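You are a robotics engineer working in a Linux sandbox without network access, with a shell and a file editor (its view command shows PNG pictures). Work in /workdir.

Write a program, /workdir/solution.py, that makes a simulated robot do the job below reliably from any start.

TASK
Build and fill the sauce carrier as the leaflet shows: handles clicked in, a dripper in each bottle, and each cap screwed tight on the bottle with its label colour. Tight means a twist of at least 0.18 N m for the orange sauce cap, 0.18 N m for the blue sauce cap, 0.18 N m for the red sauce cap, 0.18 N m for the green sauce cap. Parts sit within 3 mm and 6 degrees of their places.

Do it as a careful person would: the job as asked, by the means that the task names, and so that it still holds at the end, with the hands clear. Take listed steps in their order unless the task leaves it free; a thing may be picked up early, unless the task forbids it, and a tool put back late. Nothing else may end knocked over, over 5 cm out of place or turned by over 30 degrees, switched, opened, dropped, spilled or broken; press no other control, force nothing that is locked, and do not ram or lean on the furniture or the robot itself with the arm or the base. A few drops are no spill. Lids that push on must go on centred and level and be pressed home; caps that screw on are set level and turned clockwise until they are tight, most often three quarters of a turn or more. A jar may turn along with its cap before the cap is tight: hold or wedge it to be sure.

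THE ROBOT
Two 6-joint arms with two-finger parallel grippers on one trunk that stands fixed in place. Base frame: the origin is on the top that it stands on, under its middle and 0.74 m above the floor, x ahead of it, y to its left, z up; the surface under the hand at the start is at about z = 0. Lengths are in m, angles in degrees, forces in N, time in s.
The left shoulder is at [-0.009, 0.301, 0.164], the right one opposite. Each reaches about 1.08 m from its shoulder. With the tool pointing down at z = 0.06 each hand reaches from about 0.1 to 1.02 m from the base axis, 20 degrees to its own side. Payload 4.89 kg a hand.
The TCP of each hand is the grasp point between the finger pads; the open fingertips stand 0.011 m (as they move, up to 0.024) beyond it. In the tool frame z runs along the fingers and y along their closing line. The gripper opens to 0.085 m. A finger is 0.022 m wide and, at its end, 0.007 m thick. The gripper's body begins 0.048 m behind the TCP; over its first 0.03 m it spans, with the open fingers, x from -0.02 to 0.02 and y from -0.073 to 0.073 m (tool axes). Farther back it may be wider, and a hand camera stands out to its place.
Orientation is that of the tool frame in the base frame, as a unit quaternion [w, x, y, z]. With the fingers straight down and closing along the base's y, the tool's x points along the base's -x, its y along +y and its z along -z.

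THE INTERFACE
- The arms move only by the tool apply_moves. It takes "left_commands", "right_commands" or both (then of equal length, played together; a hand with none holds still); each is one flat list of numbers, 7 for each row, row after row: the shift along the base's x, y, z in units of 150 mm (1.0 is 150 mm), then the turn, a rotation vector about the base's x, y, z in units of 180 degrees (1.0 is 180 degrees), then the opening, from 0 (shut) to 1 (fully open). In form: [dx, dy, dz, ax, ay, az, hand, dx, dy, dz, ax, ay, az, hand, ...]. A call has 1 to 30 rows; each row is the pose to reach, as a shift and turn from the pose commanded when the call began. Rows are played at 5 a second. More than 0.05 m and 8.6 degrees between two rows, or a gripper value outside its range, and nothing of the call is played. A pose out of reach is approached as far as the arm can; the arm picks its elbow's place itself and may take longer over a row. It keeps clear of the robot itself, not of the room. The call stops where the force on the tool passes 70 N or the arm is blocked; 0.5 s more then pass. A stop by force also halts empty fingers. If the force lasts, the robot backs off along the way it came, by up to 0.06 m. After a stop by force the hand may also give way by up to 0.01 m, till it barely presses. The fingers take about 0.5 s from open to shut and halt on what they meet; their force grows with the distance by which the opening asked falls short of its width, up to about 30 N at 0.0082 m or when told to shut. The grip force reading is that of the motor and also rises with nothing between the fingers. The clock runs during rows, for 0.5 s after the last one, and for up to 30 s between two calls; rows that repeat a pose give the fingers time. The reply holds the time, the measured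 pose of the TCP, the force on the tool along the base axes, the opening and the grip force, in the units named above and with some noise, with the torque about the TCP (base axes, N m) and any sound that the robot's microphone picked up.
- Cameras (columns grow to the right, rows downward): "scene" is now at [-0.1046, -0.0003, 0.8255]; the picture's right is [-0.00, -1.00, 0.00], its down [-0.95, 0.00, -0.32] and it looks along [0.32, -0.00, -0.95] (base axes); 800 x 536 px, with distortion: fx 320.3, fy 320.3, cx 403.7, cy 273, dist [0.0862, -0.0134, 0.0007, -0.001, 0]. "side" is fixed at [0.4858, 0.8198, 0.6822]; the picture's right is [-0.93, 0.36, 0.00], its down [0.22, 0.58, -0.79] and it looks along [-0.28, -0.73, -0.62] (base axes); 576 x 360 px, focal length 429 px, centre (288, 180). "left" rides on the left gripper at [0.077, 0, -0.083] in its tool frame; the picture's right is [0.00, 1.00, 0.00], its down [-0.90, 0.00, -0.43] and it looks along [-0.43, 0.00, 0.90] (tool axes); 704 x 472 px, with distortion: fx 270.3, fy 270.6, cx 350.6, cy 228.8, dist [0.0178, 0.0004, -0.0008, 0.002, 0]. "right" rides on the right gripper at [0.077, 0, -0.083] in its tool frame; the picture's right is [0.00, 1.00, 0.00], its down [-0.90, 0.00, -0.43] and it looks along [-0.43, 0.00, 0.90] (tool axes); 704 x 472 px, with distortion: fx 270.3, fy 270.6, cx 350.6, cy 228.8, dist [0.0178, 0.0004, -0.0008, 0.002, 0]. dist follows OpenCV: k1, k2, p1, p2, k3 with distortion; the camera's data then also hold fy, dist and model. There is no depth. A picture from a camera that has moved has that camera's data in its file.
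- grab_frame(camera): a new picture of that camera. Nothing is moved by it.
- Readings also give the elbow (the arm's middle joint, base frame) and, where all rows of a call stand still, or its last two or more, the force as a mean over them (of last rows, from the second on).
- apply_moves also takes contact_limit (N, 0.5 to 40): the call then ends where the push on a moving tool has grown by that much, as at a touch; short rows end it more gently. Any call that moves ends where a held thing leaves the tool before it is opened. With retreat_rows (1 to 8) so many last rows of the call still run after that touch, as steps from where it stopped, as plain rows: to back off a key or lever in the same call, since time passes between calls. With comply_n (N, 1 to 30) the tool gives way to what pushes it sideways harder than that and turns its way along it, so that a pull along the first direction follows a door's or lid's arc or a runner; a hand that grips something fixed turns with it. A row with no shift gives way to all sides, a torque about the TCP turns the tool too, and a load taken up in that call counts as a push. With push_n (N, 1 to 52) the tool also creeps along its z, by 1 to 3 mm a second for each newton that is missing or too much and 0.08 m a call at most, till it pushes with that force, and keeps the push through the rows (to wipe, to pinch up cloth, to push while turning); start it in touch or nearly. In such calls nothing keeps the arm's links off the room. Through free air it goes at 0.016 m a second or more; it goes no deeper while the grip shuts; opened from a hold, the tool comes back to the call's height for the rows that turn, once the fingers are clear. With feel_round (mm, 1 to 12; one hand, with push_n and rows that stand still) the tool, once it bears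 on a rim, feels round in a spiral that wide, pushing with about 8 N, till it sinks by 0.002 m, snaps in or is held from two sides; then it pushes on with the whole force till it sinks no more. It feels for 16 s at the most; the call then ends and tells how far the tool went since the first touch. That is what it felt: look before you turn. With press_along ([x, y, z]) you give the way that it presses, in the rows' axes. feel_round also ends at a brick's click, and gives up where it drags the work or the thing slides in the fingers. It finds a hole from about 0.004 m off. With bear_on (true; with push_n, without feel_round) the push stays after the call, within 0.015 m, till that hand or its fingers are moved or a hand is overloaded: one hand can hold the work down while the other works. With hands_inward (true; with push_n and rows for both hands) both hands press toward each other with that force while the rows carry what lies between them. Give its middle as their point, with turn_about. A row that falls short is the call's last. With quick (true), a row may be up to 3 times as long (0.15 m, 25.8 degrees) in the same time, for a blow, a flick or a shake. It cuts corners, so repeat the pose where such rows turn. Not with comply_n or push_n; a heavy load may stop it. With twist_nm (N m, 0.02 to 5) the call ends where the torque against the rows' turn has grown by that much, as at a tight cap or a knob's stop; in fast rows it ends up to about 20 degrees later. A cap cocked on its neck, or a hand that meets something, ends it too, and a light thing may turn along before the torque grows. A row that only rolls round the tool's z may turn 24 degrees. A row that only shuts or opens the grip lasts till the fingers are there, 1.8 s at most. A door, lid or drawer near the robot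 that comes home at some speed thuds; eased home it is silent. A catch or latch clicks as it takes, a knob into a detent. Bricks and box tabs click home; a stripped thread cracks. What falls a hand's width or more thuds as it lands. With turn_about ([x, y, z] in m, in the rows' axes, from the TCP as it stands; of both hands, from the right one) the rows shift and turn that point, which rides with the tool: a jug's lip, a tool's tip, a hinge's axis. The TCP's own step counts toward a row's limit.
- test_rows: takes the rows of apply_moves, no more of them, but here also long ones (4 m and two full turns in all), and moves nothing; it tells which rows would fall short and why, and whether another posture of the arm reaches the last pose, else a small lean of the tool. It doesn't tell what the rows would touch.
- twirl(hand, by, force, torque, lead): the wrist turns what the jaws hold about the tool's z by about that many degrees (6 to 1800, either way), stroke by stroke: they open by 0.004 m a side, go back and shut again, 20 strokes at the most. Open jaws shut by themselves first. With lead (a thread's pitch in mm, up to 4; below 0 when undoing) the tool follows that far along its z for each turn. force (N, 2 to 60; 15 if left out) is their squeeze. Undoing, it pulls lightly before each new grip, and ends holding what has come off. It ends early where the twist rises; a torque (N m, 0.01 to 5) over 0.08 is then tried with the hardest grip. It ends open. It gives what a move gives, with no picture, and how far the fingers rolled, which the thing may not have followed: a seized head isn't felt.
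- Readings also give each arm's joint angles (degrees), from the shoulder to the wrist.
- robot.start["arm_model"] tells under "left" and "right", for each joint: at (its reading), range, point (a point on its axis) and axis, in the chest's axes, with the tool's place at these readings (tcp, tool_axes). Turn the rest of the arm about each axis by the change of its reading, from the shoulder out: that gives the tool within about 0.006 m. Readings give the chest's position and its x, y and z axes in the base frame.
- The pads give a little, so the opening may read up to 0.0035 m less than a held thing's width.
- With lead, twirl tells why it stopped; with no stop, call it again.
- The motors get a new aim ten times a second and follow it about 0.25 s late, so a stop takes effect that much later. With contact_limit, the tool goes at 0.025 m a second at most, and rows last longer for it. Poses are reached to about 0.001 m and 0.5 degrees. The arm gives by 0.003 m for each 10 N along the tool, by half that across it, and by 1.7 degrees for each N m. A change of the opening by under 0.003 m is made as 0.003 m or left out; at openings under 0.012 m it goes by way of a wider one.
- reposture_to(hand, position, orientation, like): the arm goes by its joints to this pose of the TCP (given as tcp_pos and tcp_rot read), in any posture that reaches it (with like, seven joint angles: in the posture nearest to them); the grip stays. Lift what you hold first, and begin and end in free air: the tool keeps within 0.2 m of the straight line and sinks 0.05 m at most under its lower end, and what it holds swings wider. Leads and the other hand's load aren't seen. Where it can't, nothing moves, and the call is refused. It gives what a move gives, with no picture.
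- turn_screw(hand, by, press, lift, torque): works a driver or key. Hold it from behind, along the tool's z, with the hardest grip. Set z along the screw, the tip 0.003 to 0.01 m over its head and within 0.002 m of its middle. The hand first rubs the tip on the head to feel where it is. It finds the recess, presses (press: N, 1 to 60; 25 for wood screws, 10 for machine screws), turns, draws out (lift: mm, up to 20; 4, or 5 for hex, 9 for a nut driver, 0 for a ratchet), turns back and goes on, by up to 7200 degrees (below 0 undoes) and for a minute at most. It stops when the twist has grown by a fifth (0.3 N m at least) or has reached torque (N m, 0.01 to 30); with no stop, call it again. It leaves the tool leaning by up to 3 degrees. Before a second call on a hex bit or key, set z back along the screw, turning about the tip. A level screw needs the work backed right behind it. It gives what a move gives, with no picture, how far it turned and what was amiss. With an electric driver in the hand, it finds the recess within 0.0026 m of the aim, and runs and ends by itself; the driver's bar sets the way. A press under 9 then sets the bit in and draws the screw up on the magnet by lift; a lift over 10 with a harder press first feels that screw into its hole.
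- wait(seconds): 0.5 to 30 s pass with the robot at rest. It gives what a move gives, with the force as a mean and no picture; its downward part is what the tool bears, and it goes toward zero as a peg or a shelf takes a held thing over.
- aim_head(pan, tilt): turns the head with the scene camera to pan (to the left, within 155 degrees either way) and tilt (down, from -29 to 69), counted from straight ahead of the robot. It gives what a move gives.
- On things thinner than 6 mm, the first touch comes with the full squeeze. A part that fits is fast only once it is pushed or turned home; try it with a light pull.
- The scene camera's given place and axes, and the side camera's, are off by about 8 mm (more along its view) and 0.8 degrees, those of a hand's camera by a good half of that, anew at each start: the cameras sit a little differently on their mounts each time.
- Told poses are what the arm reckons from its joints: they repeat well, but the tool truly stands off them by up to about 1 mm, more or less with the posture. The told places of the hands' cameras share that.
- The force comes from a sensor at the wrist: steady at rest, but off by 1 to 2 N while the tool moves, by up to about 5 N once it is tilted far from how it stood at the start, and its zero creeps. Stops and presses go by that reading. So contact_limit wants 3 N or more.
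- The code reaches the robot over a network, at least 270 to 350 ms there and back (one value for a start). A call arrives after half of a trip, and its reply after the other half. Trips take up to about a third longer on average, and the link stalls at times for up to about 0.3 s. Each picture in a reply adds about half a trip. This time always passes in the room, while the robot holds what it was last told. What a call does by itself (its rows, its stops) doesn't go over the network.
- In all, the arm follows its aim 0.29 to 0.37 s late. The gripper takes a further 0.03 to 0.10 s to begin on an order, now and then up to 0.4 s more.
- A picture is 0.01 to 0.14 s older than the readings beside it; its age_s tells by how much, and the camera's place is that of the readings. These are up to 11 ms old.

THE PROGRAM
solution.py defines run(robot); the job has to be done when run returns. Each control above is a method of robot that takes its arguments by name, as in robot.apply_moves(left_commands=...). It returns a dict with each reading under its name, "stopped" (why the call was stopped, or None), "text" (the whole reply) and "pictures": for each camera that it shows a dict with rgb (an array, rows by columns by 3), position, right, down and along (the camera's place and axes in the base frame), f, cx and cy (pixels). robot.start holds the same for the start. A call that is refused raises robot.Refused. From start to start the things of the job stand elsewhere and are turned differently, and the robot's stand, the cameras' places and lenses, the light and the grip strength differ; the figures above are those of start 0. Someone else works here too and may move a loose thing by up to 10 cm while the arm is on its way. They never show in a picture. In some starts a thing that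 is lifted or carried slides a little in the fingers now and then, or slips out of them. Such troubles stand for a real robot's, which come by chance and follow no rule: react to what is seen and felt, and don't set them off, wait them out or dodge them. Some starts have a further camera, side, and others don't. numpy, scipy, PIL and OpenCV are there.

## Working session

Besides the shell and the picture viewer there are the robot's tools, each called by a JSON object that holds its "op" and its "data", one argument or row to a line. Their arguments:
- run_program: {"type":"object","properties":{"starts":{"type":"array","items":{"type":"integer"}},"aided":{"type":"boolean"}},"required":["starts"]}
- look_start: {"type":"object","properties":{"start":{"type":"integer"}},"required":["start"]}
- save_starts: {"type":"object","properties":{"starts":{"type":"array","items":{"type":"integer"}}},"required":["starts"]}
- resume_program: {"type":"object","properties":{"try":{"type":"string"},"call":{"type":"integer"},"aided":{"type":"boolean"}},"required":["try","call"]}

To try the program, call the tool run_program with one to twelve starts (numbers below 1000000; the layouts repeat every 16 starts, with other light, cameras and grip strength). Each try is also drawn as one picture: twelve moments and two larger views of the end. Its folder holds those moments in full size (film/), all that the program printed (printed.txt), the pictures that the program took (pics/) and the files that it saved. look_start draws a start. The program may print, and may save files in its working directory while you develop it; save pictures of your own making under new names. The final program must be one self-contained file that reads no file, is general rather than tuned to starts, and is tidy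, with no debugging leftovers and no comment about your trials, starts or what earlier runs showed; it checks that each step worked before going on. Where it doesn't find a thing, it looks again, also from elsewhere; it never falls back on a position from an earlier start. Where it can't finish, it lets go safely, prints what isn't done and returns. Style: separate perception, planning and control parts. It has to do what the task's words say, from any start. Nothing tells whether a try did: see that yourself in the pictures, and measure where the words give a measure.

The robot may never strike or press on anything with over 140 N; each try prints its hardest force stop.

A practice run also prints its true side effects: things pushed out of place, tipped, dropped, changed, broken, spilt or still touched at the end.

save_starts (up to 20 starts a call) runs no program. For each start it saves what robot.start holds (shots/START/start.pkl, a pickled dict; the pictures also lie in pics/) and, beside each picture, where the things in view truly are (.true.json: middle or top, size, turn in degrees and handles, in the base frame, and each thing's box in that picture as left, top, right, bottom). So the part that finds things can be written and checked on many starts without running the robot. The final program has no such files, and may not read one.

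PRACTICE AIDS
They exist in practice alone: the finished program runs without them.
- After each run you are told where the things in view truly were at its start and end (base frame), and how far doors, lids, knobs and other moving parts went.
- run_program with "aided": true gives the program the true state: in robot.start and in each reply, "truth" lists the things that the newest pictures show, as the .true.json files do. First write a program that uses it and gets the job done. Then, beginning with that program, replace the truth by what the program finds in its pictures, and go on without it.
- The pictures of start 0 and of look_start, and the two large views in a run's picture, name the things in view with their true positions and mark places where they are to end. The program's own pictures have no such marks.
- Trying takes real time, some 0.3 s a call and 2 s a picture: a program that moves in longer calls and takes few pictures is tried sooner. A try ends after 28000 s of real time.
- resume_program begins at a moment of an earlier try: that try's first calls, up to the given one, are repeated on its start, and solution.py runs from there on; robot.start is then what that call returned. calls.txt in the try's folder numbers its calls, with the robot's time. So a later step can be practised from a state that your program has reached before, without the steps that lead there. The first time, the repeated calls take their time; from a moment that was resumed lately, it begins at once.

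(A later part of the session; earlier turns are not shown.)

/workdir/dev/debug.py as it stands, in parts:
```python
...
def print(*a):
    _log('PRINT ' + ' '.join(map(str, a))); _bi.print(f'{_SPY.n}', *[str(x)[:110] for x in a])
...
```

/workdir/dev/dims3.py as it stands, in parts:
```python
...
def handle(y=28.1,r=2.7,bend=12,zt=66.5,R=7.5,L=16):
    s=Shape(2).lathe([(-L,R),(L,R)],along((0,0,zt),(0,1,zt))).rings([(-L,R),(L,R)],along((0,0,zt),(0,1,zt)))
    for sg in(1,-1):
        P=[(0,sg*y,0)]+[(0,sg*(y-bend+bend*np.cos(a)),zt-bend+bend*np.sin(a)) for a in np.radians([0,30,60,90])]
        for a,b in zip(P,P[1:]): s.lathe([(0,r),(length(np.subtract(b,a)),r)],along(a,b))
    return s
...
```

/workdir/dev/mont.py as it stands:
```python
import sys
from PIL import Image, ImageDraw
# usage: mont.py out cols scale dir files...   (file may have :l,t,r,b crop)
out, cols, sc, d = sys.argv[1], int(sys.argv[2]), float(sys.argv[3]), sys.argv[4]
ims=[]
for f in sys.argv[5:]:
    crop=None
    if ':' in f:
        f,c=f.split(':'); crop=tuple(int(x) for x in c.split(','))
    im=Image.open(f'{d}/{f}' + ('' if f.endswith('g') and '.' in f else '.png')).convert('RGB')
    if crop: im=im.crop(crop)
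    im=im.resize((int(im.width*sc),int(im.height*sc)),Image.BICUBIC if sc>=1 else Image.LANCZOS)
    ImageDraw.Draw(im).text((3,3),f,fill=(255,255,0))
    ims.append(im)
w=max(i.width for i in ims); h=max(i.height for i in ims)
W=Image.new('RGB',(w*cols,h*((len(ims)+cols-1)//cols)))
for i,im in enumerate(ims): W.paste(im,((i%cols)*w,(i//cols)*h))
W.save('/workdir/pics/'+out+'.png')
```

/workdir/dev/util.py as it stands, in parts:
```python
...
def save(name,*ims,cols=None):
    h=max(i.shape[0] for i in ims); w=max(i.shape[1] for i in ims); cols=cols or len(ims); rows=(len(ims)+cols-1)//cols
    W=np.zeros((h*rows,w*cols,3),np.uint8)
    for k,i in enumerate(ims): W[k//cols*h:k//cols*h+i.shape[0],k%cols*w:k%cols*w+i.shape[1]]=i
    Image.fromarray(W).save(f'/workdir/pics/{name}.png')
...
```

View /workdir/pics/m149.png

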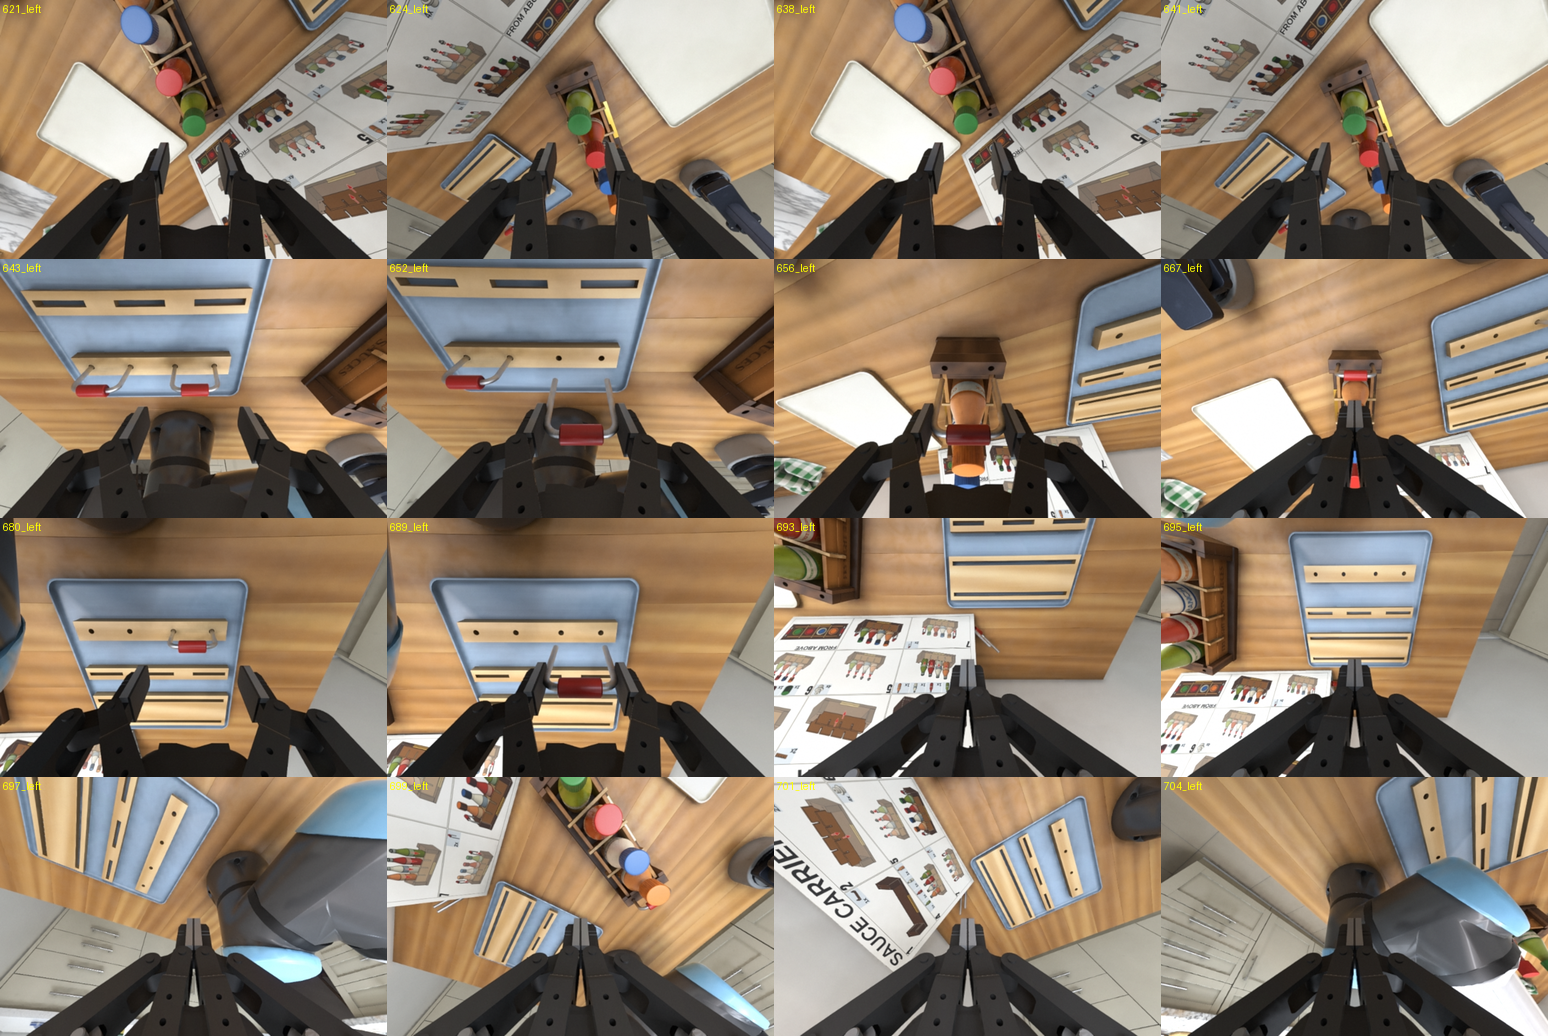

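```bash
cd /workdir; python dev/mont.py m149b 3 3.5 runs/047_start149/pics 693_left:320,150,460,290 699_left:40,160,180,300 701_left:280,150,420,290; cat src/c_kit.py | sed -n 1,330p
```

```text
# ======================================================================================
# The kit and the hand
# ======================================================================================

FULLY_OPEN = 0.085
FINGER_PLAY = 0.014


def mirrored(spans_list, axis):
    """The boxes and their mirror images along one axis."""
    flipped = [[(-high, -low) if index == axis else (low, high)
                for index, (low, high) in enumerate(spans)] for spans in spans_list]
    return list(spans_list) + flipped


def base_shape():
    end = [[(119.3, 137.3), (-45, 45), (12, 72)], [(112.1, 119.3), (-26.9, 26.9), (12, 72)]]
    end += mirrored([[(112.1, 119.3), (34.4, 45), (12, 72)]], 1)
    shape = Shape(2.5).boxes([[(-137.3, 137.3), (-48, 48), (0, 12)]] + mirrored(end, 0))
    for hole in grid((-128.4, 128.4), (-28.1, 28.1), [0]):
        shape.rings([(72, 3.5)], shift(hole * MM))
    return shape


def slat_shape():
    teeth = mirrored([[(3.6, 53.4), (-3, 3), (0, 55)], [(60.6, 118), (-3, 3), (0, 55)]], 0)
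    return Shape(1.5).boxes([[(-118, 118), (-3, 3), (0, 30)]] + teeth)


def divider_shape():
    hooks = mirrored([[(34.3, 40), (-2.5, 2.5), (20, 30)]], 0)
    return Shape(1.25).boxes([[(-40, 40), (-2.5, 2.5), (30, 56)],
                              [(-26.5, 26.5), (-2.5, 2.5), (0, 30)]] + hooks)


def handle_shape():
    grip, across = [(-15.4, 7.4), (15.4, 7.4)], shift(66.5 * MM * Z) @ turn(X * 90 * DEG)
    shape = Shape().lathe(grip, across).rings(grip, across)
    wire = np.array([(0, 28.1, 0), (0, 28.1, 55), (0, 26.6, 60.8), (0, 22.4, 65), (0, 16, 66.5)])
    for half in wire, wire * [1, -1, 1]:
        for start, step in zip(half, np.diff(half, axis=0)):
            frame = shift(start * MM) @ turn(-X * np.arctan2(step[1], step[2]))
            shape.lathe([(0, 2.9), (length(step), 2.9)], frame)
    return shape


def bottle_shape():
    profile = [(0, 22.6), (18, 22.6), (42, 21.6), (58, 23.2), (82, 23.2), (100, 17.8),
               (120, 10), (130, 10), (130, 10.9), (142, 10.9)]
    return Shape().lathe(profile).rings([(0, 22.6), (59.3, 23.2), (76.3, 23.2), (142, 10.9), (142, 7.4)])


def dripper_shape():
    profile = [(0, 5.9), (9.2, 6.75), (9.2, 10), (12.2, 10), (12.2, 6.15), (22, 6.05)]
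    return Shape(1).lathe(profile).rings([(0, 5.9), (9.2, 10), (12.2, 10), (22, 6.05), (22, 1.7)])


def cap_shape():
    profile = [(0, 14.65), (30, 14.65)]
    return Shape(1.5).lathe(profile).rings(profile)


def tray_shape(half_x, half_y, racks=()):
    shape = Shape(5).boxes(racks)
    floor = [[(-half_x, half_x), (-half_y, half_y), (0, 4)]]
    rims = mirrored([[(half_x - 4, half_x), (-half_y, half_y), (4, 12)]], 0)
    rims += mirrored([[(-half_x, half_x), (half_y - 4, half_y), (4, 12)]], 1)
    for x, y in (half_x, half_y), (-half_x, -half_y):
        shape.lines([(x, -0.88 * y, 12), (x, 0.88 * y, 12)])
        shape.lines([(-0.9 * x, y, 12), (0.9 * x, y, 12)])
    return shape.boxes(floor + rims, creases=False)


def leaflet_shape():
    """The room that the leaning leaflet takes, with its origin in the middle of its lower edge."""
    return Shape().boxes([[(0, 10), (-225, 225), (0, 305)]], turn(Y * 30 * DEG), creases=False)


@dataclass(frozen=True)
class Pinch:
    """A way to hold a part, in millimetres and degrees.

    The pads meet the part `width` apart, on either side of `point`, and the fingertips reach `bite`
    beyond that point. The hand comes from above and closes along the part's y, unless it is `turned`
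    from there. It may lean about its closing line by any of the `leans`, and stand `aside` along its x.
    With `by_feel`, the fingertips first come to rest on a shoulder of the part, or on the ground beside it.
    """
    point: tuple
    width: float
    bite: float
    leans: tuple
    turned: tuple = (0, 0, 0)
    aside: float = 0.0
    by_feel: bool = False

    @property
    def opening(self):
        return min(max(self.width, 12) * MM + FINGER_PLAY, FULLY_OPEN)


@dataclass(eq=False)
class Kind:
    """What things of one sort have in common.

    `skin` lists points of the surface (mm) that show one of the `colours`, and `tints` tell
    the sauces apart. `rests` are the turns (degrees) from upright in which it can lie, rising, and
    `spins` the turns about its own z that change nothing. Things that are hard to spot are first
    sought on their `tray`, which may have `sockets` for them (x, y in mm, yaw in degrees). A thing
    counts as seen with `least_in_sight` of its outline in sight, and `least_support` (upright, lying)
    of that on edges. Where its ends are alike in outline, `hole` tells which has a dark hole (0 below,
    1 above) and the radius of the rim round it (mm). The first of the `pinches` is the one to fit it
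    with; the others, the surest first, serve to stand it up.
    """
    name: str
    count: int
    shape: Shape
    colours: tuple = ()
    skin: np.ndarray = None
    tints: tuple = ()
    rests: tuple = ((0, 0, 0),)
    spins: tuple = (0, 180)
    tray: "Kind" = None
    sockets: tuple = ()
    viewing_distance: float = 0.24
    least_in_sight: float = 0.6
    least_support: tuple = ()
    hole: tuple = ()
    pinches: tuple = ()

    @property
    def is_round(self):
        return len(self.spins) > 2

    @property
    def sight(self):
        """How far a camera can make out such a thing."""
        return 2.2 * self.viewing_distance

    @cached_property
    def resting_poses(self):
        """One pose for each way of lying, on a floor at z = 0 with the middle over the origin."""
        turns = turn(np.array(self.rests) * DEG) @ shift(-self.shape.middle)
        return shift(-apply(turns, self.shape.corners).min(axis=1) * Z) @ turns


def band(radius, *heights):
    return np.vstack([circle(6) * radius + Z * height for height in heights])


ANY_SPIN = tuple(range(0, 360, 15))
END_TO_END, TOP_TO_BOTTOM = (0, 0, -90), (90, 0, 0)
SAUCES = ("orange", "blue", "red", "green")
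RACKS = [[(50.4, 132), (-126, 126), (4, 16)], [(-12, 12), (-121, 121), (4, 16)],
         [(-95, -64.5), (-110, 110), (4, 20)]]
TRAY_FLOOR = 4 * MM
SOCKET_LEANS = (0, 3, -3, 6, -6, 9, -9)
CAP_WIDTH = 29.7 * MM
LOOSE, HELD, FITTED = "loose", "held", "fitted"

LEAFLET = Kind("leaflet", 1, leaflet_shape())
BLUE_TRAY = Kind("blue tray", 1, tray_shape(147.5, 133, RACKS), ("slate",),
                 grid((-125, -40, 30), np.linspace(-110, 110, 6), [4]), spins=(0,), least_support=(0.58,))
WHITE_TRAY = Kind("white tray", 1, tray_shape(149, 120.5), ("white",),
                  grid(np.linspace(-130, 130, 5), np.linspace(-105, 105, 4), [4]),
                  least_in_sight=0.7, least_support=(0.68,))
BASE = Kind("base", 1, base_shape(), ("walnut",),
            np.r_[grid((-90, -30, 30, 90), (-20, 20), [12]), grid((-128, 128), (-40, 0, 40), [72])],
            least_in_sight=0.45, least_support=(0.58,),
            pinches=(Pinch((124.7, 0, 60), 25.2, 14, (0, 15), END_TO_END),))
SLAT = Kind("slat", 2, slat_shape(), ("wood",), grid((-105, -80, -30, 30, 80, 105), [0], (35, 54)),
            rests=((0, 0, 0), (90, 0, 0)), tray=BLUE_TRAY, sockets=((62, 0, 90), (120, 0, 90)),
            least_in_sight=0.45, least_support=(0.45, 0.55),
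            pinches=(Pinch((0, 0, 44), 6, 12, (0, 15, 30)),
                     *(Pinch((0, 0, 27.5), 55, 1.2, (0,), (roll, 0, 0), aside, by_feel=True)
                       for aside in (76, 104) for roll in (90, -90))))
DIVIDER = Kind("divider", 3, divider_shape(), ("wood",), grid((-30, -10, 10, 30), [0], (36, 55)),
               rests=((0, 0, 0), (90, 0, 0)), tray=BLUE_TRAY,
               sockets=((0, -88, 90), (0, 0, 90), (0, 88, 90)),
               least_in_sight=0.45, least_support=(0.52, 0.6),
               pinches=(Pinch((0, 0, 47), 5, 10, (0, 15, 30)),
                        Pinch((0, 0, 34), 80, 0.7, (90,), END_TO_END, by_feel=True),
                        Pinch((0, 0, 34), 80, -3.2, (70, 110), END_TO_END, by_feel=True)))
HANDLE = Kind("handle", 2, handle_shape(), ("red",),
              apply(turn(X * 90 * DEG), band(4, -11, 11)) + 66.5 * Z,
              rests=((0, 0, 0), (0, 86, 0)), tray=BLUE_TRAY, sockets=((-80, -60, 0), (-80, 60, 0)),
              least_support=(0.48, 0.45),
              pinches=(Pinch((0, 0, 52), 62, 9, (0, 15, 30, 45, 60)), Pinch((0, 0, 44), 62, 1, (70,)),
                       Pinch((0, 0, 42), 62, -1.8, (55,)), Pinch((0, 0, 66.5), 14.8, 3, (80, 90, 100), TOP_TO_BOTTOM),
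                       Pinch((0, 28.1, 40), 5.8, 2, (70, 85, 100))))
BOTTLE = Kind("bottle", 4, bottle_shape(), ("orange", "white", "red", "green"),
              np.r_[band(16, 15), band(16, 92), band(11, 106)],
              tints=((0.33, 0.36), (0.06, 0.13), (0.78, 0.5), (0.02, 0.48)),
              rests=((0, 0, 0), (0, 90, 0)), spins=ANY_SPIN, least_in_sight=0.7, least_support=(0.48, 0.5),
              pinches=(Pinch((0, 0, 135), 22.4, 13, (0, 15, 30)),
                       Pinch((0, 0, 66), 46.4, 14, (30, 45, 60, 90, 115)),
                       Pinch((0, 0, 70), 46.4, 6, (45, 60, 90, 115)), Pinch((0, 0, 14), 45.2, 7, (70, 90, 115))))
DRIPPER = Kind("dripper", 4, dripper_shape(), ("white",), np.r_[band(8, 12), band(4.5, 22)],
               rests=((0, 0, 0), (0, 70, 0), (0, 110, 0)), spins=ANY_SPIN,
               tray=WHITE_TRAY, viewing_distance=0.14, least_in_sight=0.8, least_support=(0.36, 0.42), hole=(1, 4),
               pinches=(Pinch((0, 0, 18), 12.5, 6.2, (0,), by_feel=True),
                        Pinch((0, 0, 10.7), 20.2, 3, (35, 60, 90, 120)),
                        *(Pinch((0, 0, 10.8), width, 3, (35, 60, 90, 120, 145), (skew, 0, 0), aside=6)
                          for skew, width in ((0, 20.2), (30, 21.5), (-30, 21.5), (62, 24.8), (-62, 24.8)))))
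CAP = Kind("cap", 4, cap_shape(), SAUCES, np.r_[band(10, 8), band(10, 28)],
           tints=((0.46, 0.54), (-0.3, -0.32), (1.0, 0.17), (-0.32, 0.38)),
           rests=((0, 0, 0), (0, 90, 0)), spins=ANY_SPIN, least_in_sight=0.7, least_support=(0.6, 0.71),
           pinches=(Pinch((0, 0, 20), 29.7, 8, (0, 15, 30, 45, 60)),))
TRAYS = (BLUE_TRAY, WHITE_TRAY)
PLATES = (SLAT, DIVIDER)
FIXTURES = TRAYS + (BASE,)
PARTS = (BOTTLE, CAP, HANDLE, SLAT, DIVIDER, DRIPPER)
KINDS = FIXTURES + PARTS


@dataclass(eq=False)
class Thing:
    """One thing, as last seen.

    `extent` tells how much outline that sighting rested on, and `tints` holds the tints of all
    sightings. A thing that sits in a socket or a seat has a `carrier`, and goes along with it.
    """
    kind: Kind
    pose: np.ndarray
    tints: tuple = ()
    support: float = 0.0
    extent: float = 0.0
    sauce: str = ""
    doubted: bool = False
    state: str = LOOSE
    carrier: "Thing" = None

    @property
    def middle(self):
        return apply(self.pose, self.kind.shape.middle)

    @property
    def top(self):
        return apply(self.pose, self.kind.shape.bounds.high * Z)

    @property
    def corners(self):
        return apply(self.pose, self.kind.shape.corners)

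    def distance(self, points):
        return self.kind.shape.distance(apply(inverse(self.pose), points))

    def overlaps(self, other):
        return any(a.distance(apply(b.pose, b.kind.shape.cores)).min() < -MM
                   for a, b in ((self, other), (other, self)))


def fingertip(width):
    """How far the fingertips stand beyond the TCP at this opening."""
    return -0.0328 + np.sqrt(0.0572 ** 2 - (width / 2 - 0.0057) ** 2)


def hand_shape(width):
    """The fingers, their links and the palm in the tool frame."""
    gap, tip = width / 2 / MM, fingertip(width) / MM
    finger = [[(-11, 11), (gap, gap + 7), (tip - 37.5, tip)],
              [(-7.5, 7.5), (gap + 7, gap + 13), (tip - 37.5, tip - 6)],
              [(-14, 14), (gap, gap + 32), (tip - 55, tip - 37.5)],
              [(-19, 19), (max(gap * 0.6, 5), 72), (-90, tip - 55)]]
    return Shape(50).boxes(mirrored(finger, 1) + [[(-20, 20), (-45, 45), (-90, -54)]])


def open_fingers():
    """The edges of the fully open fingers that a hand's camera sees."""
    shape = Shape(1.5)
    for chain in ([(10.54, 49.82, -25), (10.62, 49.75, -10)],
                  [(10.81, 49.48, -1), (10.74, 49.45, 6)],
                  [(10.05, 48.91, 8.63), (10.05, 42.74, 8.57)],
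                  [(6, 42.85, 10.9), (-6, 42.85, 10.9)],
                  [(-11.28, 42.98, 5), (-11.48, 43.07, -25)],
                  [(9.17, 28.03, -50.98), (8.88, 19.59, -60.48)],
                  [(11.22, 74.8, -46.08), (11.88, 74.36, -38.16)],
                  [(8.18, 65.77, -34.24), (8.33, 60.65, -32.52)]):
        shape.lines(chain).lines(np.array(chain) * [1, -1, 1])
    return shape


OPEN_FINGERS = open_fingers()
CAMERA_HOUSINGS = Shape().boxes([[(60, 98), (-21, 21), (-120, -78)], [(-55, -33), (-20, 20), (-125, -80)]],
                                creases=False)
SIDES = ("left", "right")
OTHER = {"left": "right", "right": "left"}
```

View /workdir/pics/m149b.png

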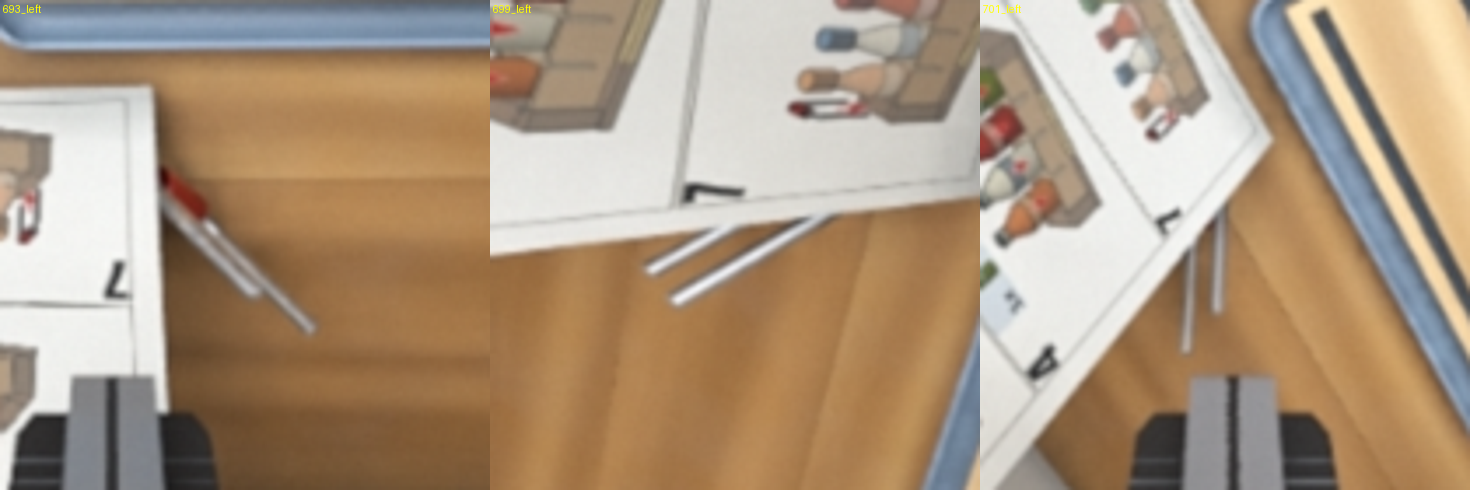

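```bash
cd /workdir; cat dev/final_off.py; python - <<'P'
from PIL import Image, ImageDraw
import numpy as np
starts=[144,145,146,147,148,150,151,152,153,154,155]
for k in range(0,11,3):
    ims=[]
    for s in starts[k:k+3]:
        im=Image.open(f'runs/047_start{s}/film.png').convert('RGB').crop((0,600,640,1000))
        a=np.asarray(im).astype(int)
        m=(a[...,0]>150)&(a[...,1]>150)&(a[...,2]<40)&(abs(a[...,0]-a[...,1])<12)
        ys,xs=np.nonzero(m)
        box=(max(xs.min()-6,0),max(ys.min()-6,0),min(xs.max()+8,640),min(ys.max()+8,400))
        c=im.crop(box); c=c.resize((c.width*3,c.height*3),Image.LANCZOS)
        ImageDraw.Draw(c).text((3,3),str(s),fill=(255,0,0))
        ims.append(c)
    W=Image.new('RGB',(max(i.width for i in ims),sum(i.height for i in ims)))
    y=0
    for i in ims: W.paste(i,(0,y)); y+=i.height
    W.save(f'pics/lab{k}.png'); print(W.size)
P
```

```text
from util import *
for d in sorted(glob.glob(f'/workdir/runs/{sys.argv[1]}_start*')):
    f=open(d+'/looks.pkl','rb'); L=[]
    while True:
        try: L.append(pickle.load(f))
        except EOFError: break
    last={}
    for l in L:
        T={t['name']:t for t in l['truth'] or []}
        b=[t for n,t in T.items() if 'base' in n]
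        if not b: continue
        B=standing(b[0]['centre'],b[0]['yaw']*DEG)
        for n,t in T.items():
            if 'bottle' in n and t['centre'][2]>.08:
                p=apply(inverse(B),np.array(t['centre']))/MM
                x=min((-85.5,-28.5,28.5,85.5),key=lambda x:abs(x-p[0]))
                last[n]=(l['n'],p[0]-x,p[1])
    print(d[-7:],' '.join(f'({x:+.1f},{y:+.1f})' for n,x,y in last.values()),[v[0] for v in last.values()],L[-1]['n'])
(1170, 975)
(1212, 1029)
(1092, 1122)
(1152, 420)
```

View /workdir/pics/lab0.png

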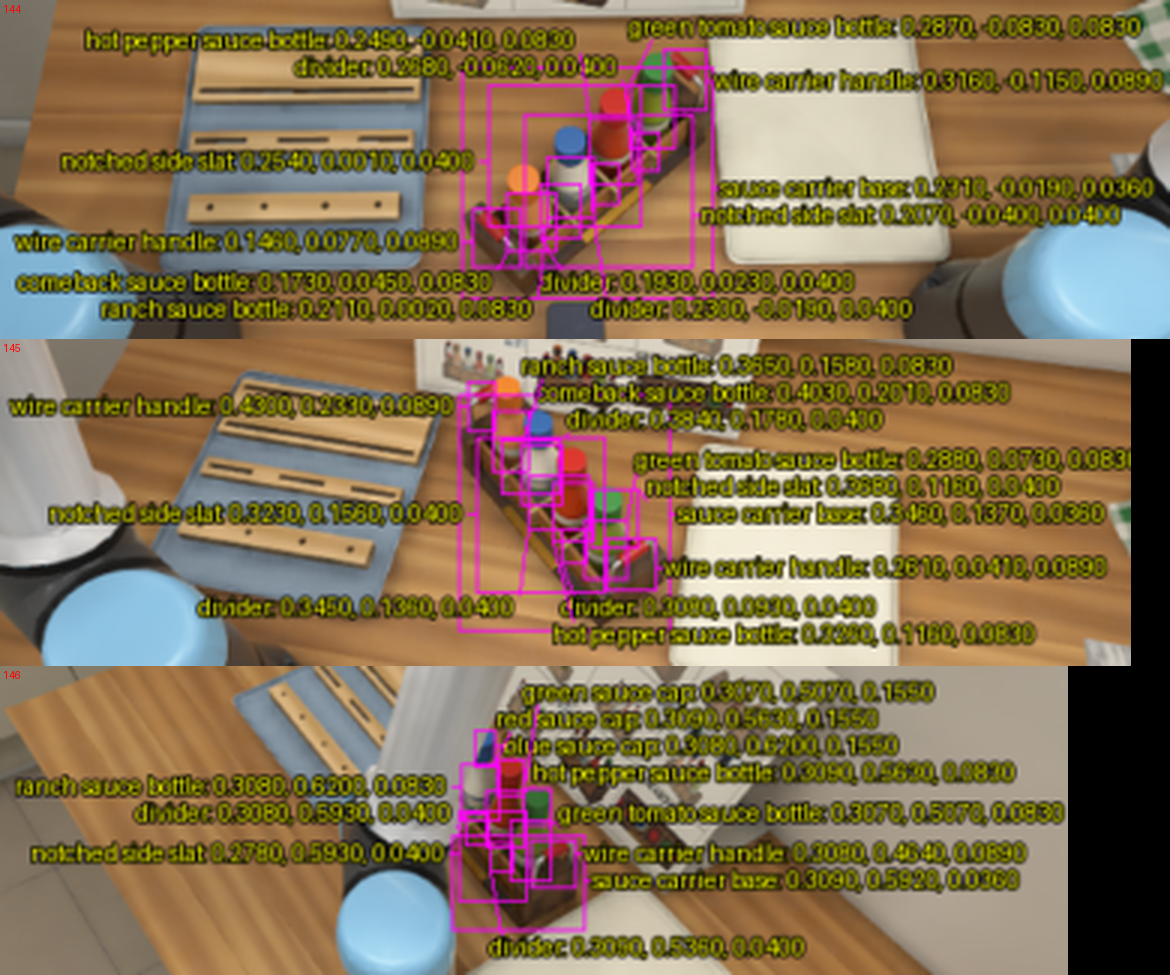

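```bash
cd /workdir; cmp solution.py dev/solution_047.py && echo same
```

```text
same
```

View /workdir/pics/lab3.png

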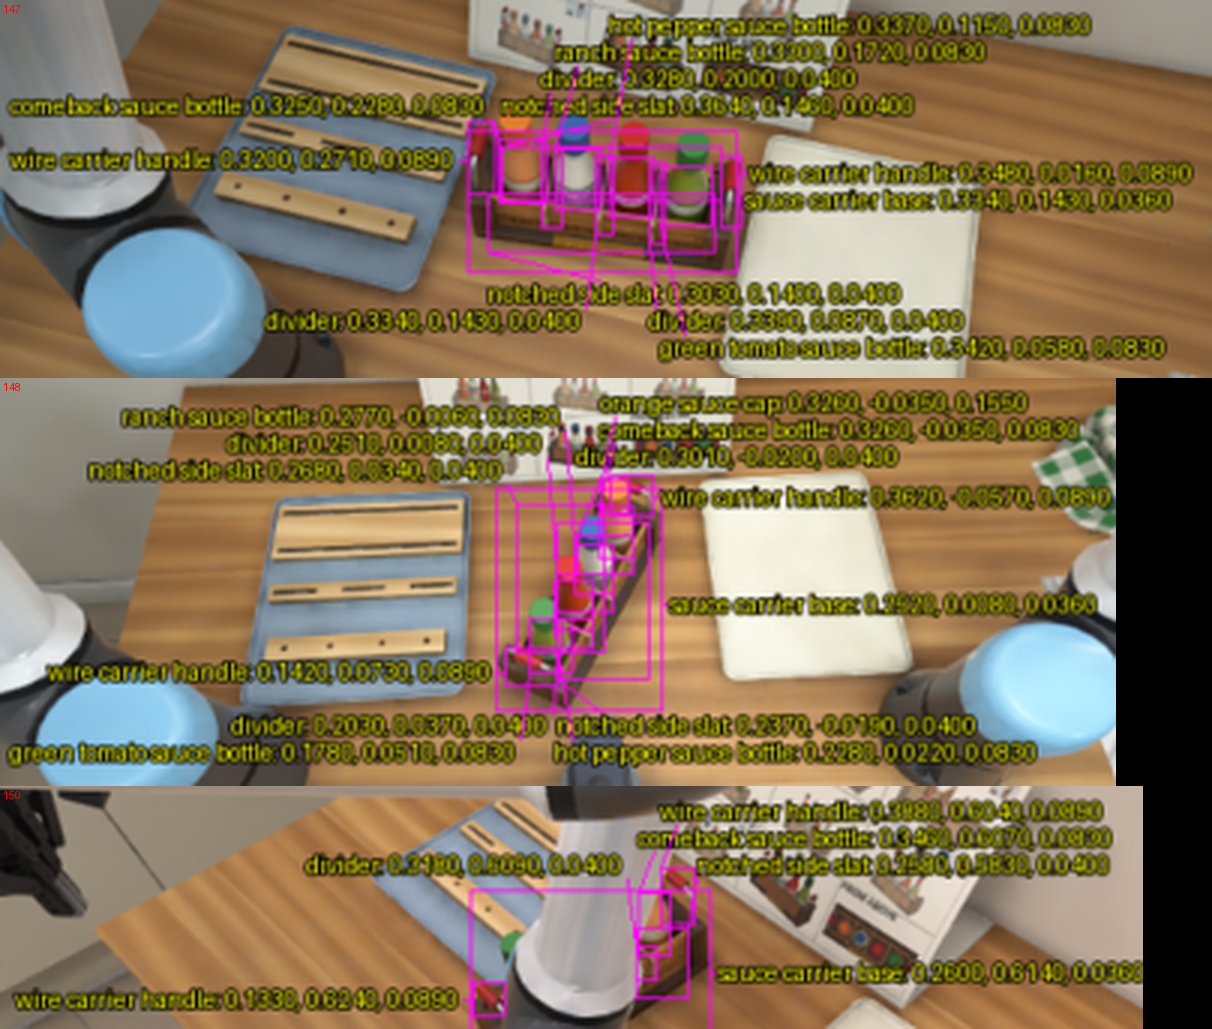

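View /workdir/pics/lab6.png

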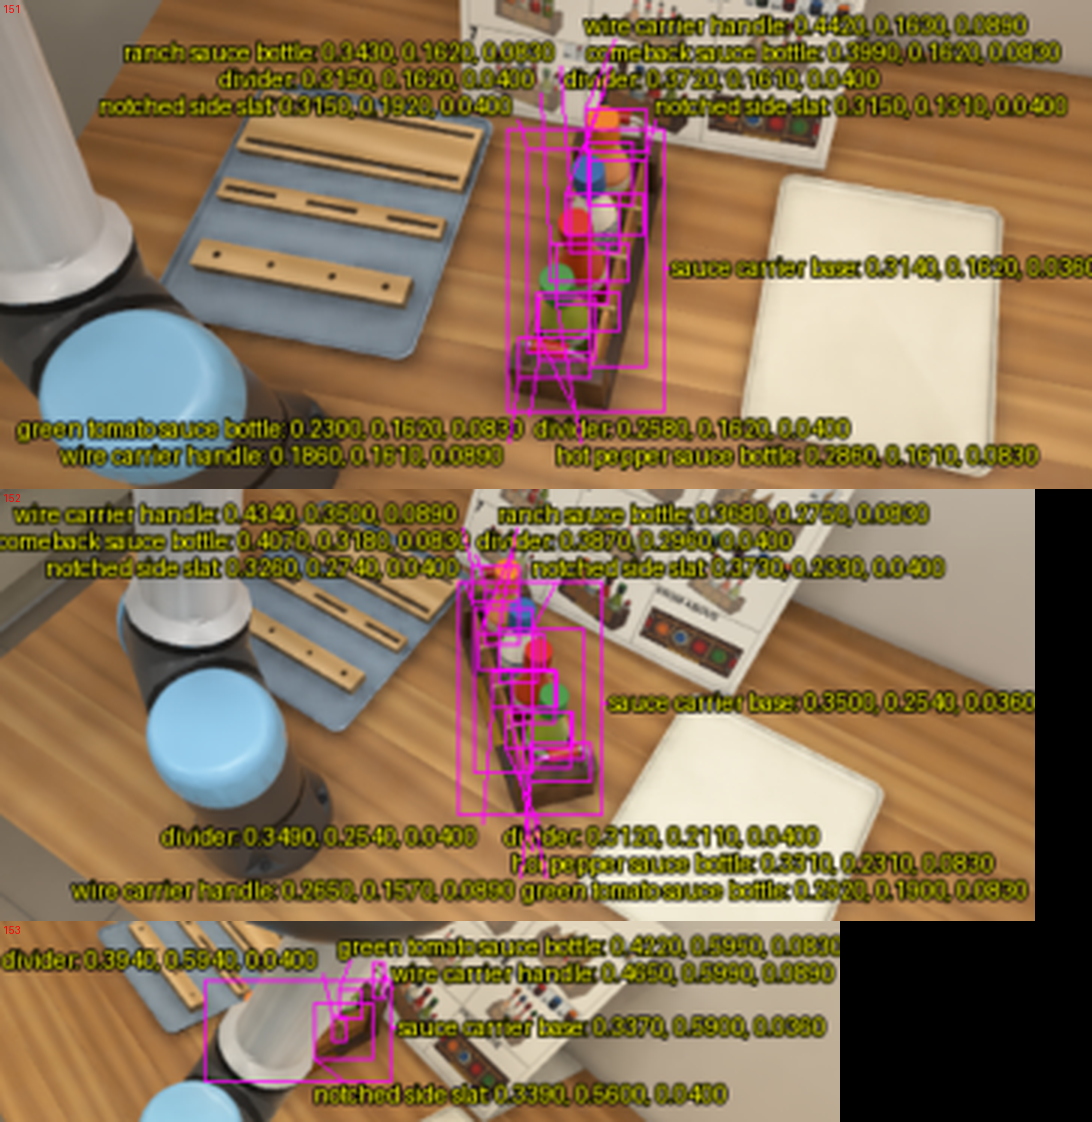

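View /workdir/pics/lab9.png

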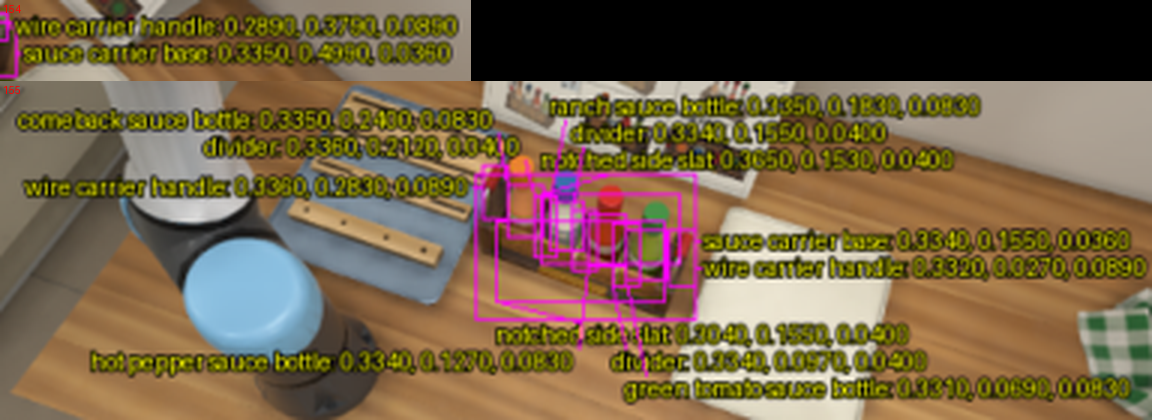

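```bash
cd /workdir; cat > dev/off047.py <<'P'
import numpy as np
# mm, read off the labels of the end views: base, handle(orange end), handle(green end), bottles o,b,r,g, dividers, slats
D={
144:dict(base=(231,-19),h=[(146,77),(316,-115)],b=[(173,45),(211,2),(249,-41),(287,-83)],d=[(193,23),(230,-19),(268,-62)],s=[(254,1),(207,-40)]),
145:dict(base=(346,137),h=[(430,233),(261,41)],b=[(403,201),(365,158),(326,116),(288,73)],d=[(384,178),(345,136),(308,93)],s=[(323,156),(368,116)]),
146:dict(base=(309,592),h=[None,(308,464)],b=[None,(308,620),(309,563),(307,507)],d=[(308,593),(309,536)],s=[(278,593)]),
147:dict(base=(334,143),h=[(320,271),(348,16)],b=[(325,228),(330,172),(337,115),(342,58)],d=[(328,200),(334,143),(339,87)],s=[(364,146),(303,140)]),
148:dict(base=(252,8),h=[(362,-57),(142,73)],b=[(326,-35),(277,-6),(228,22),(178,51)],d=[(301,-20),(251,8),(203,37)],s=[(268,34),(237,-19)]),
150:dict(base=(260,614),h=[(388,604),(133,624)],b=[(346,607),None,None,None],d=[(318,609)],s=[(258,583)]),
151:dict(base=(314,162),h=[(442,163),(186,161)],b=[(399,162),(343,162),(286,161),(230,162)],d=[(372,161),(315,162),(258,162)],s=[(315,192),(315,131)]),
152:dict(base=(350,254),h=[(434,350),(265,157)],b=[(407,318),(368,275),(331,231),(292,190)],d=[(387,296),(349,254),(312,211)],s=[(326,274),(373,233)]),
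153:dict(base=(337,590),h=[None,(465,599)],b=[None,None,None,(422,595)],d=[(394,594)],s=[(339,560)]),
155:dict(base=(334,155),h=[(336,283),(332,27)],b=[(335,240),(335,183),(334,127),(331,69)],d=[(336,212),(334,155),(334,97)],s=[(365,153),(304,155)]),
}
for s,v in D.items():
    c=np.array(v['base'],float); a=np.array(v['h'][1])-(np.array(v['h'][0]) if v['h'][0] else c); a=a/np.linalg.norm(a); n=np.array([-a[1],a[0]])
    loc=lambda p:np.array([(p-c)@a,(p-c)@n])
    bo=[np.linalg.norm(loc(np.array(p))-[x,0]) for p,x in zip(v['b'],(-85.5,-28.5,28.5,85.5)) if p]
    do=[min(np.linalg.norm(loc(np.array(p))-[x,0]) for x in(-57,0,57)) for p in v['d']]
    so=[min(np.linalg.norm(loc(np.array(p))-[0,y]) for y in(-30.6,30.6)) for p in v['s']]
    print(s,'bottles',np.round(bo,1),'dividers',np.round(do,1),'slats',np.round(so,1))
P
python dev/off047.py
for s in 144 145 146 147 148 150 151 152 153 154 155; do echo "$s: $(tail -1 runs/047_start$s/printed.txt)"; done
python - <<'P'
import glob,os,re
from PIL import Image, ImageDraw
ims=[]
for s in (146,150,153,154):
    f=sorted(glob.glob(f'/workdir/runs/047_start{s}/pics/*.png'),key=lambda p:int(os.path.basename(p).split('_')[0]))[-2:]
    for p in f:
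        im=Image.open(p).convert('RGB').resize((493,330),Image.LANCZOS); ImageDraw.Draw(im).text((3,3),f'{s} {os.path.basename(p)}',fill=(255,255,0)); ims.append(im)
W=Image.new('RGB',(493*4,660))
for i,im in enumerate(ims): W.paste(im,((i//2)*493,(i%2)*330))
W.save('/workdir/pics/last4.png')
P
```

```text
144 bottles [1.3 1.2 1.1 0.7] dividers [0.7 1.  0.9] slats [0.3 1.3]
145 bottles [0.5 0.4 1.2 1.5] dividers [1.8 1.4 1.3] slats [1.2 1.2]
146 bottles [1.3 0.5 1.4] dividers [1.4 1.1] slats [0.9]
147 bottles [0.3 1.1 0.3 1.3] dividers [0.4 0.  1.4] slats [0.5 0.7]
148 bottles [0.6 0.7 0.7 0.6] dividers [1.  1.  0.1] slats [0.6 0.9]
150 bottles [0.8] dividers [1.3] slats [0.6]
151 bottles [0.8 0.5 0.9 1.6] dividers [1.8 1.  1.1] slats [1.4 0.9]
152 bottles [0.7 0.9 1.6 1.7] dividers [1.  1.  0.5] slats [1.  0.8]
153 bottles [1.] dividers [0.1] slats [0.5]
155 bottles [0.6 0.7 0.7 1.7] dividers [1.1 0.  1.3] slats [1.6 0.8]
144: The carrier is built and filled.
145: The carrier is built and filled.
146: The carrier is built and filled.
147: The carrier is built and filled.
148: The carrier is built and filled.
150: The carrier is built and filled.
151: The carrier is built and filled.
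152: The carrier is built and filled.
153: The carrier is built and filled.
154: The carrier is built and filled.
155: The carrier is built and filled.
```

View /workdir/pics/last4.png

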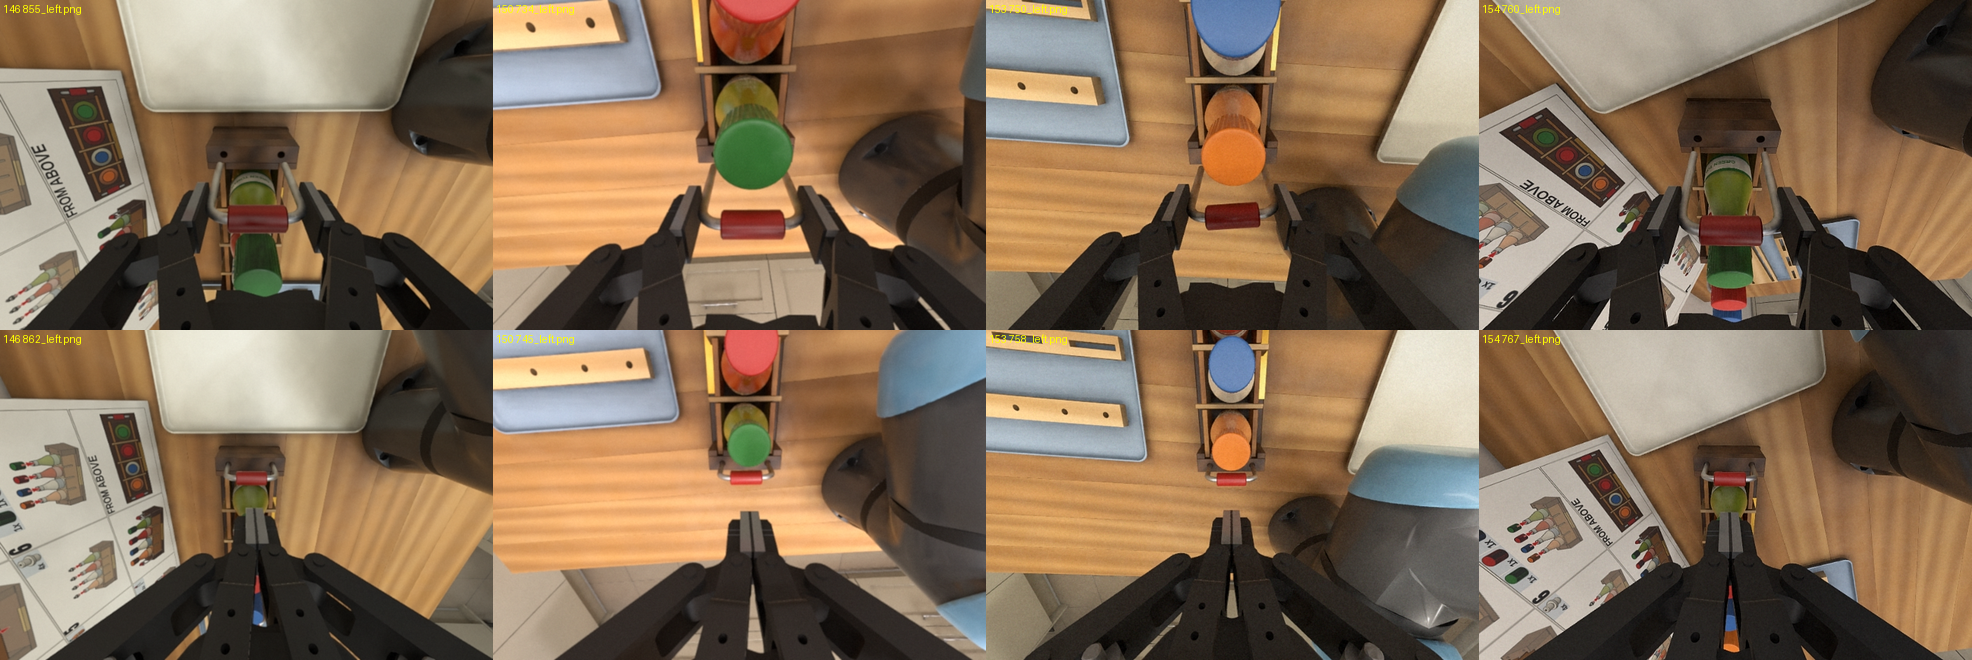

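```bash
cd /workdir; cmp solution.py runs/047_start155/solution.py && echo "solution.py is the file that ran in the last batch"; python dev/lint.py; python -m py_compile solution.py && echo compiles; echo "-- imports"; grep -nE '^\s*(import|from) ' solution.py; echo "-- leftovers"; grep -nEi 'truth|pickle|open\(|imwrite|imread|\.save\(|debug|TODO|start ?[0-9]|earlier run|sleep' solution.py; echo "-- setbacks in the last batch"; for s in $(seq 144 155); do grep -v 'built and filled' runs/047_start$s/printed.txt | uniq | sed "s/^/$s: /"; done
```

```text
solution.py is the file that ran in the last batch
2700 lines
compiles
-- imports
7:import contextlib
8:import copy
9:import itertools
10:from dataclasses import dataclass, replace
11:from functools import cached_property, lru_cache
13:import cv2
14:import numpy as np
15:from scipy.optimize import linear_sum_assignment, linprog
16:from scipy.sparse.csgraph import dijkstra
17:from scipy.spatial.distance import cdist
18:from scipy.spatial.transform import Rotation
380:    from there. It may lean about its closing line by any of the `leans`, and stand `aside` along its x.
-- leftovers
-- setbacks in the last batch
144: Setback: the slat slipped out of the fingers.
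145: Setback: the fingers did not close on the cap.
147: Setback: the bottle slipped out of the fingers.
149: Setback: the divider slipped out of the fingers.
149: Setback: the handle slipped out of the fingers.
149: Setback: it can't find: handle.
149: Not done: handle.
150: Setback: the left arm does not see the base where it was.
151: Setback: the slat slid in the fingers.
153: Setback: the divider slipped out of the fingers.
154: Setback: the fingers did not close on the dripper.
```

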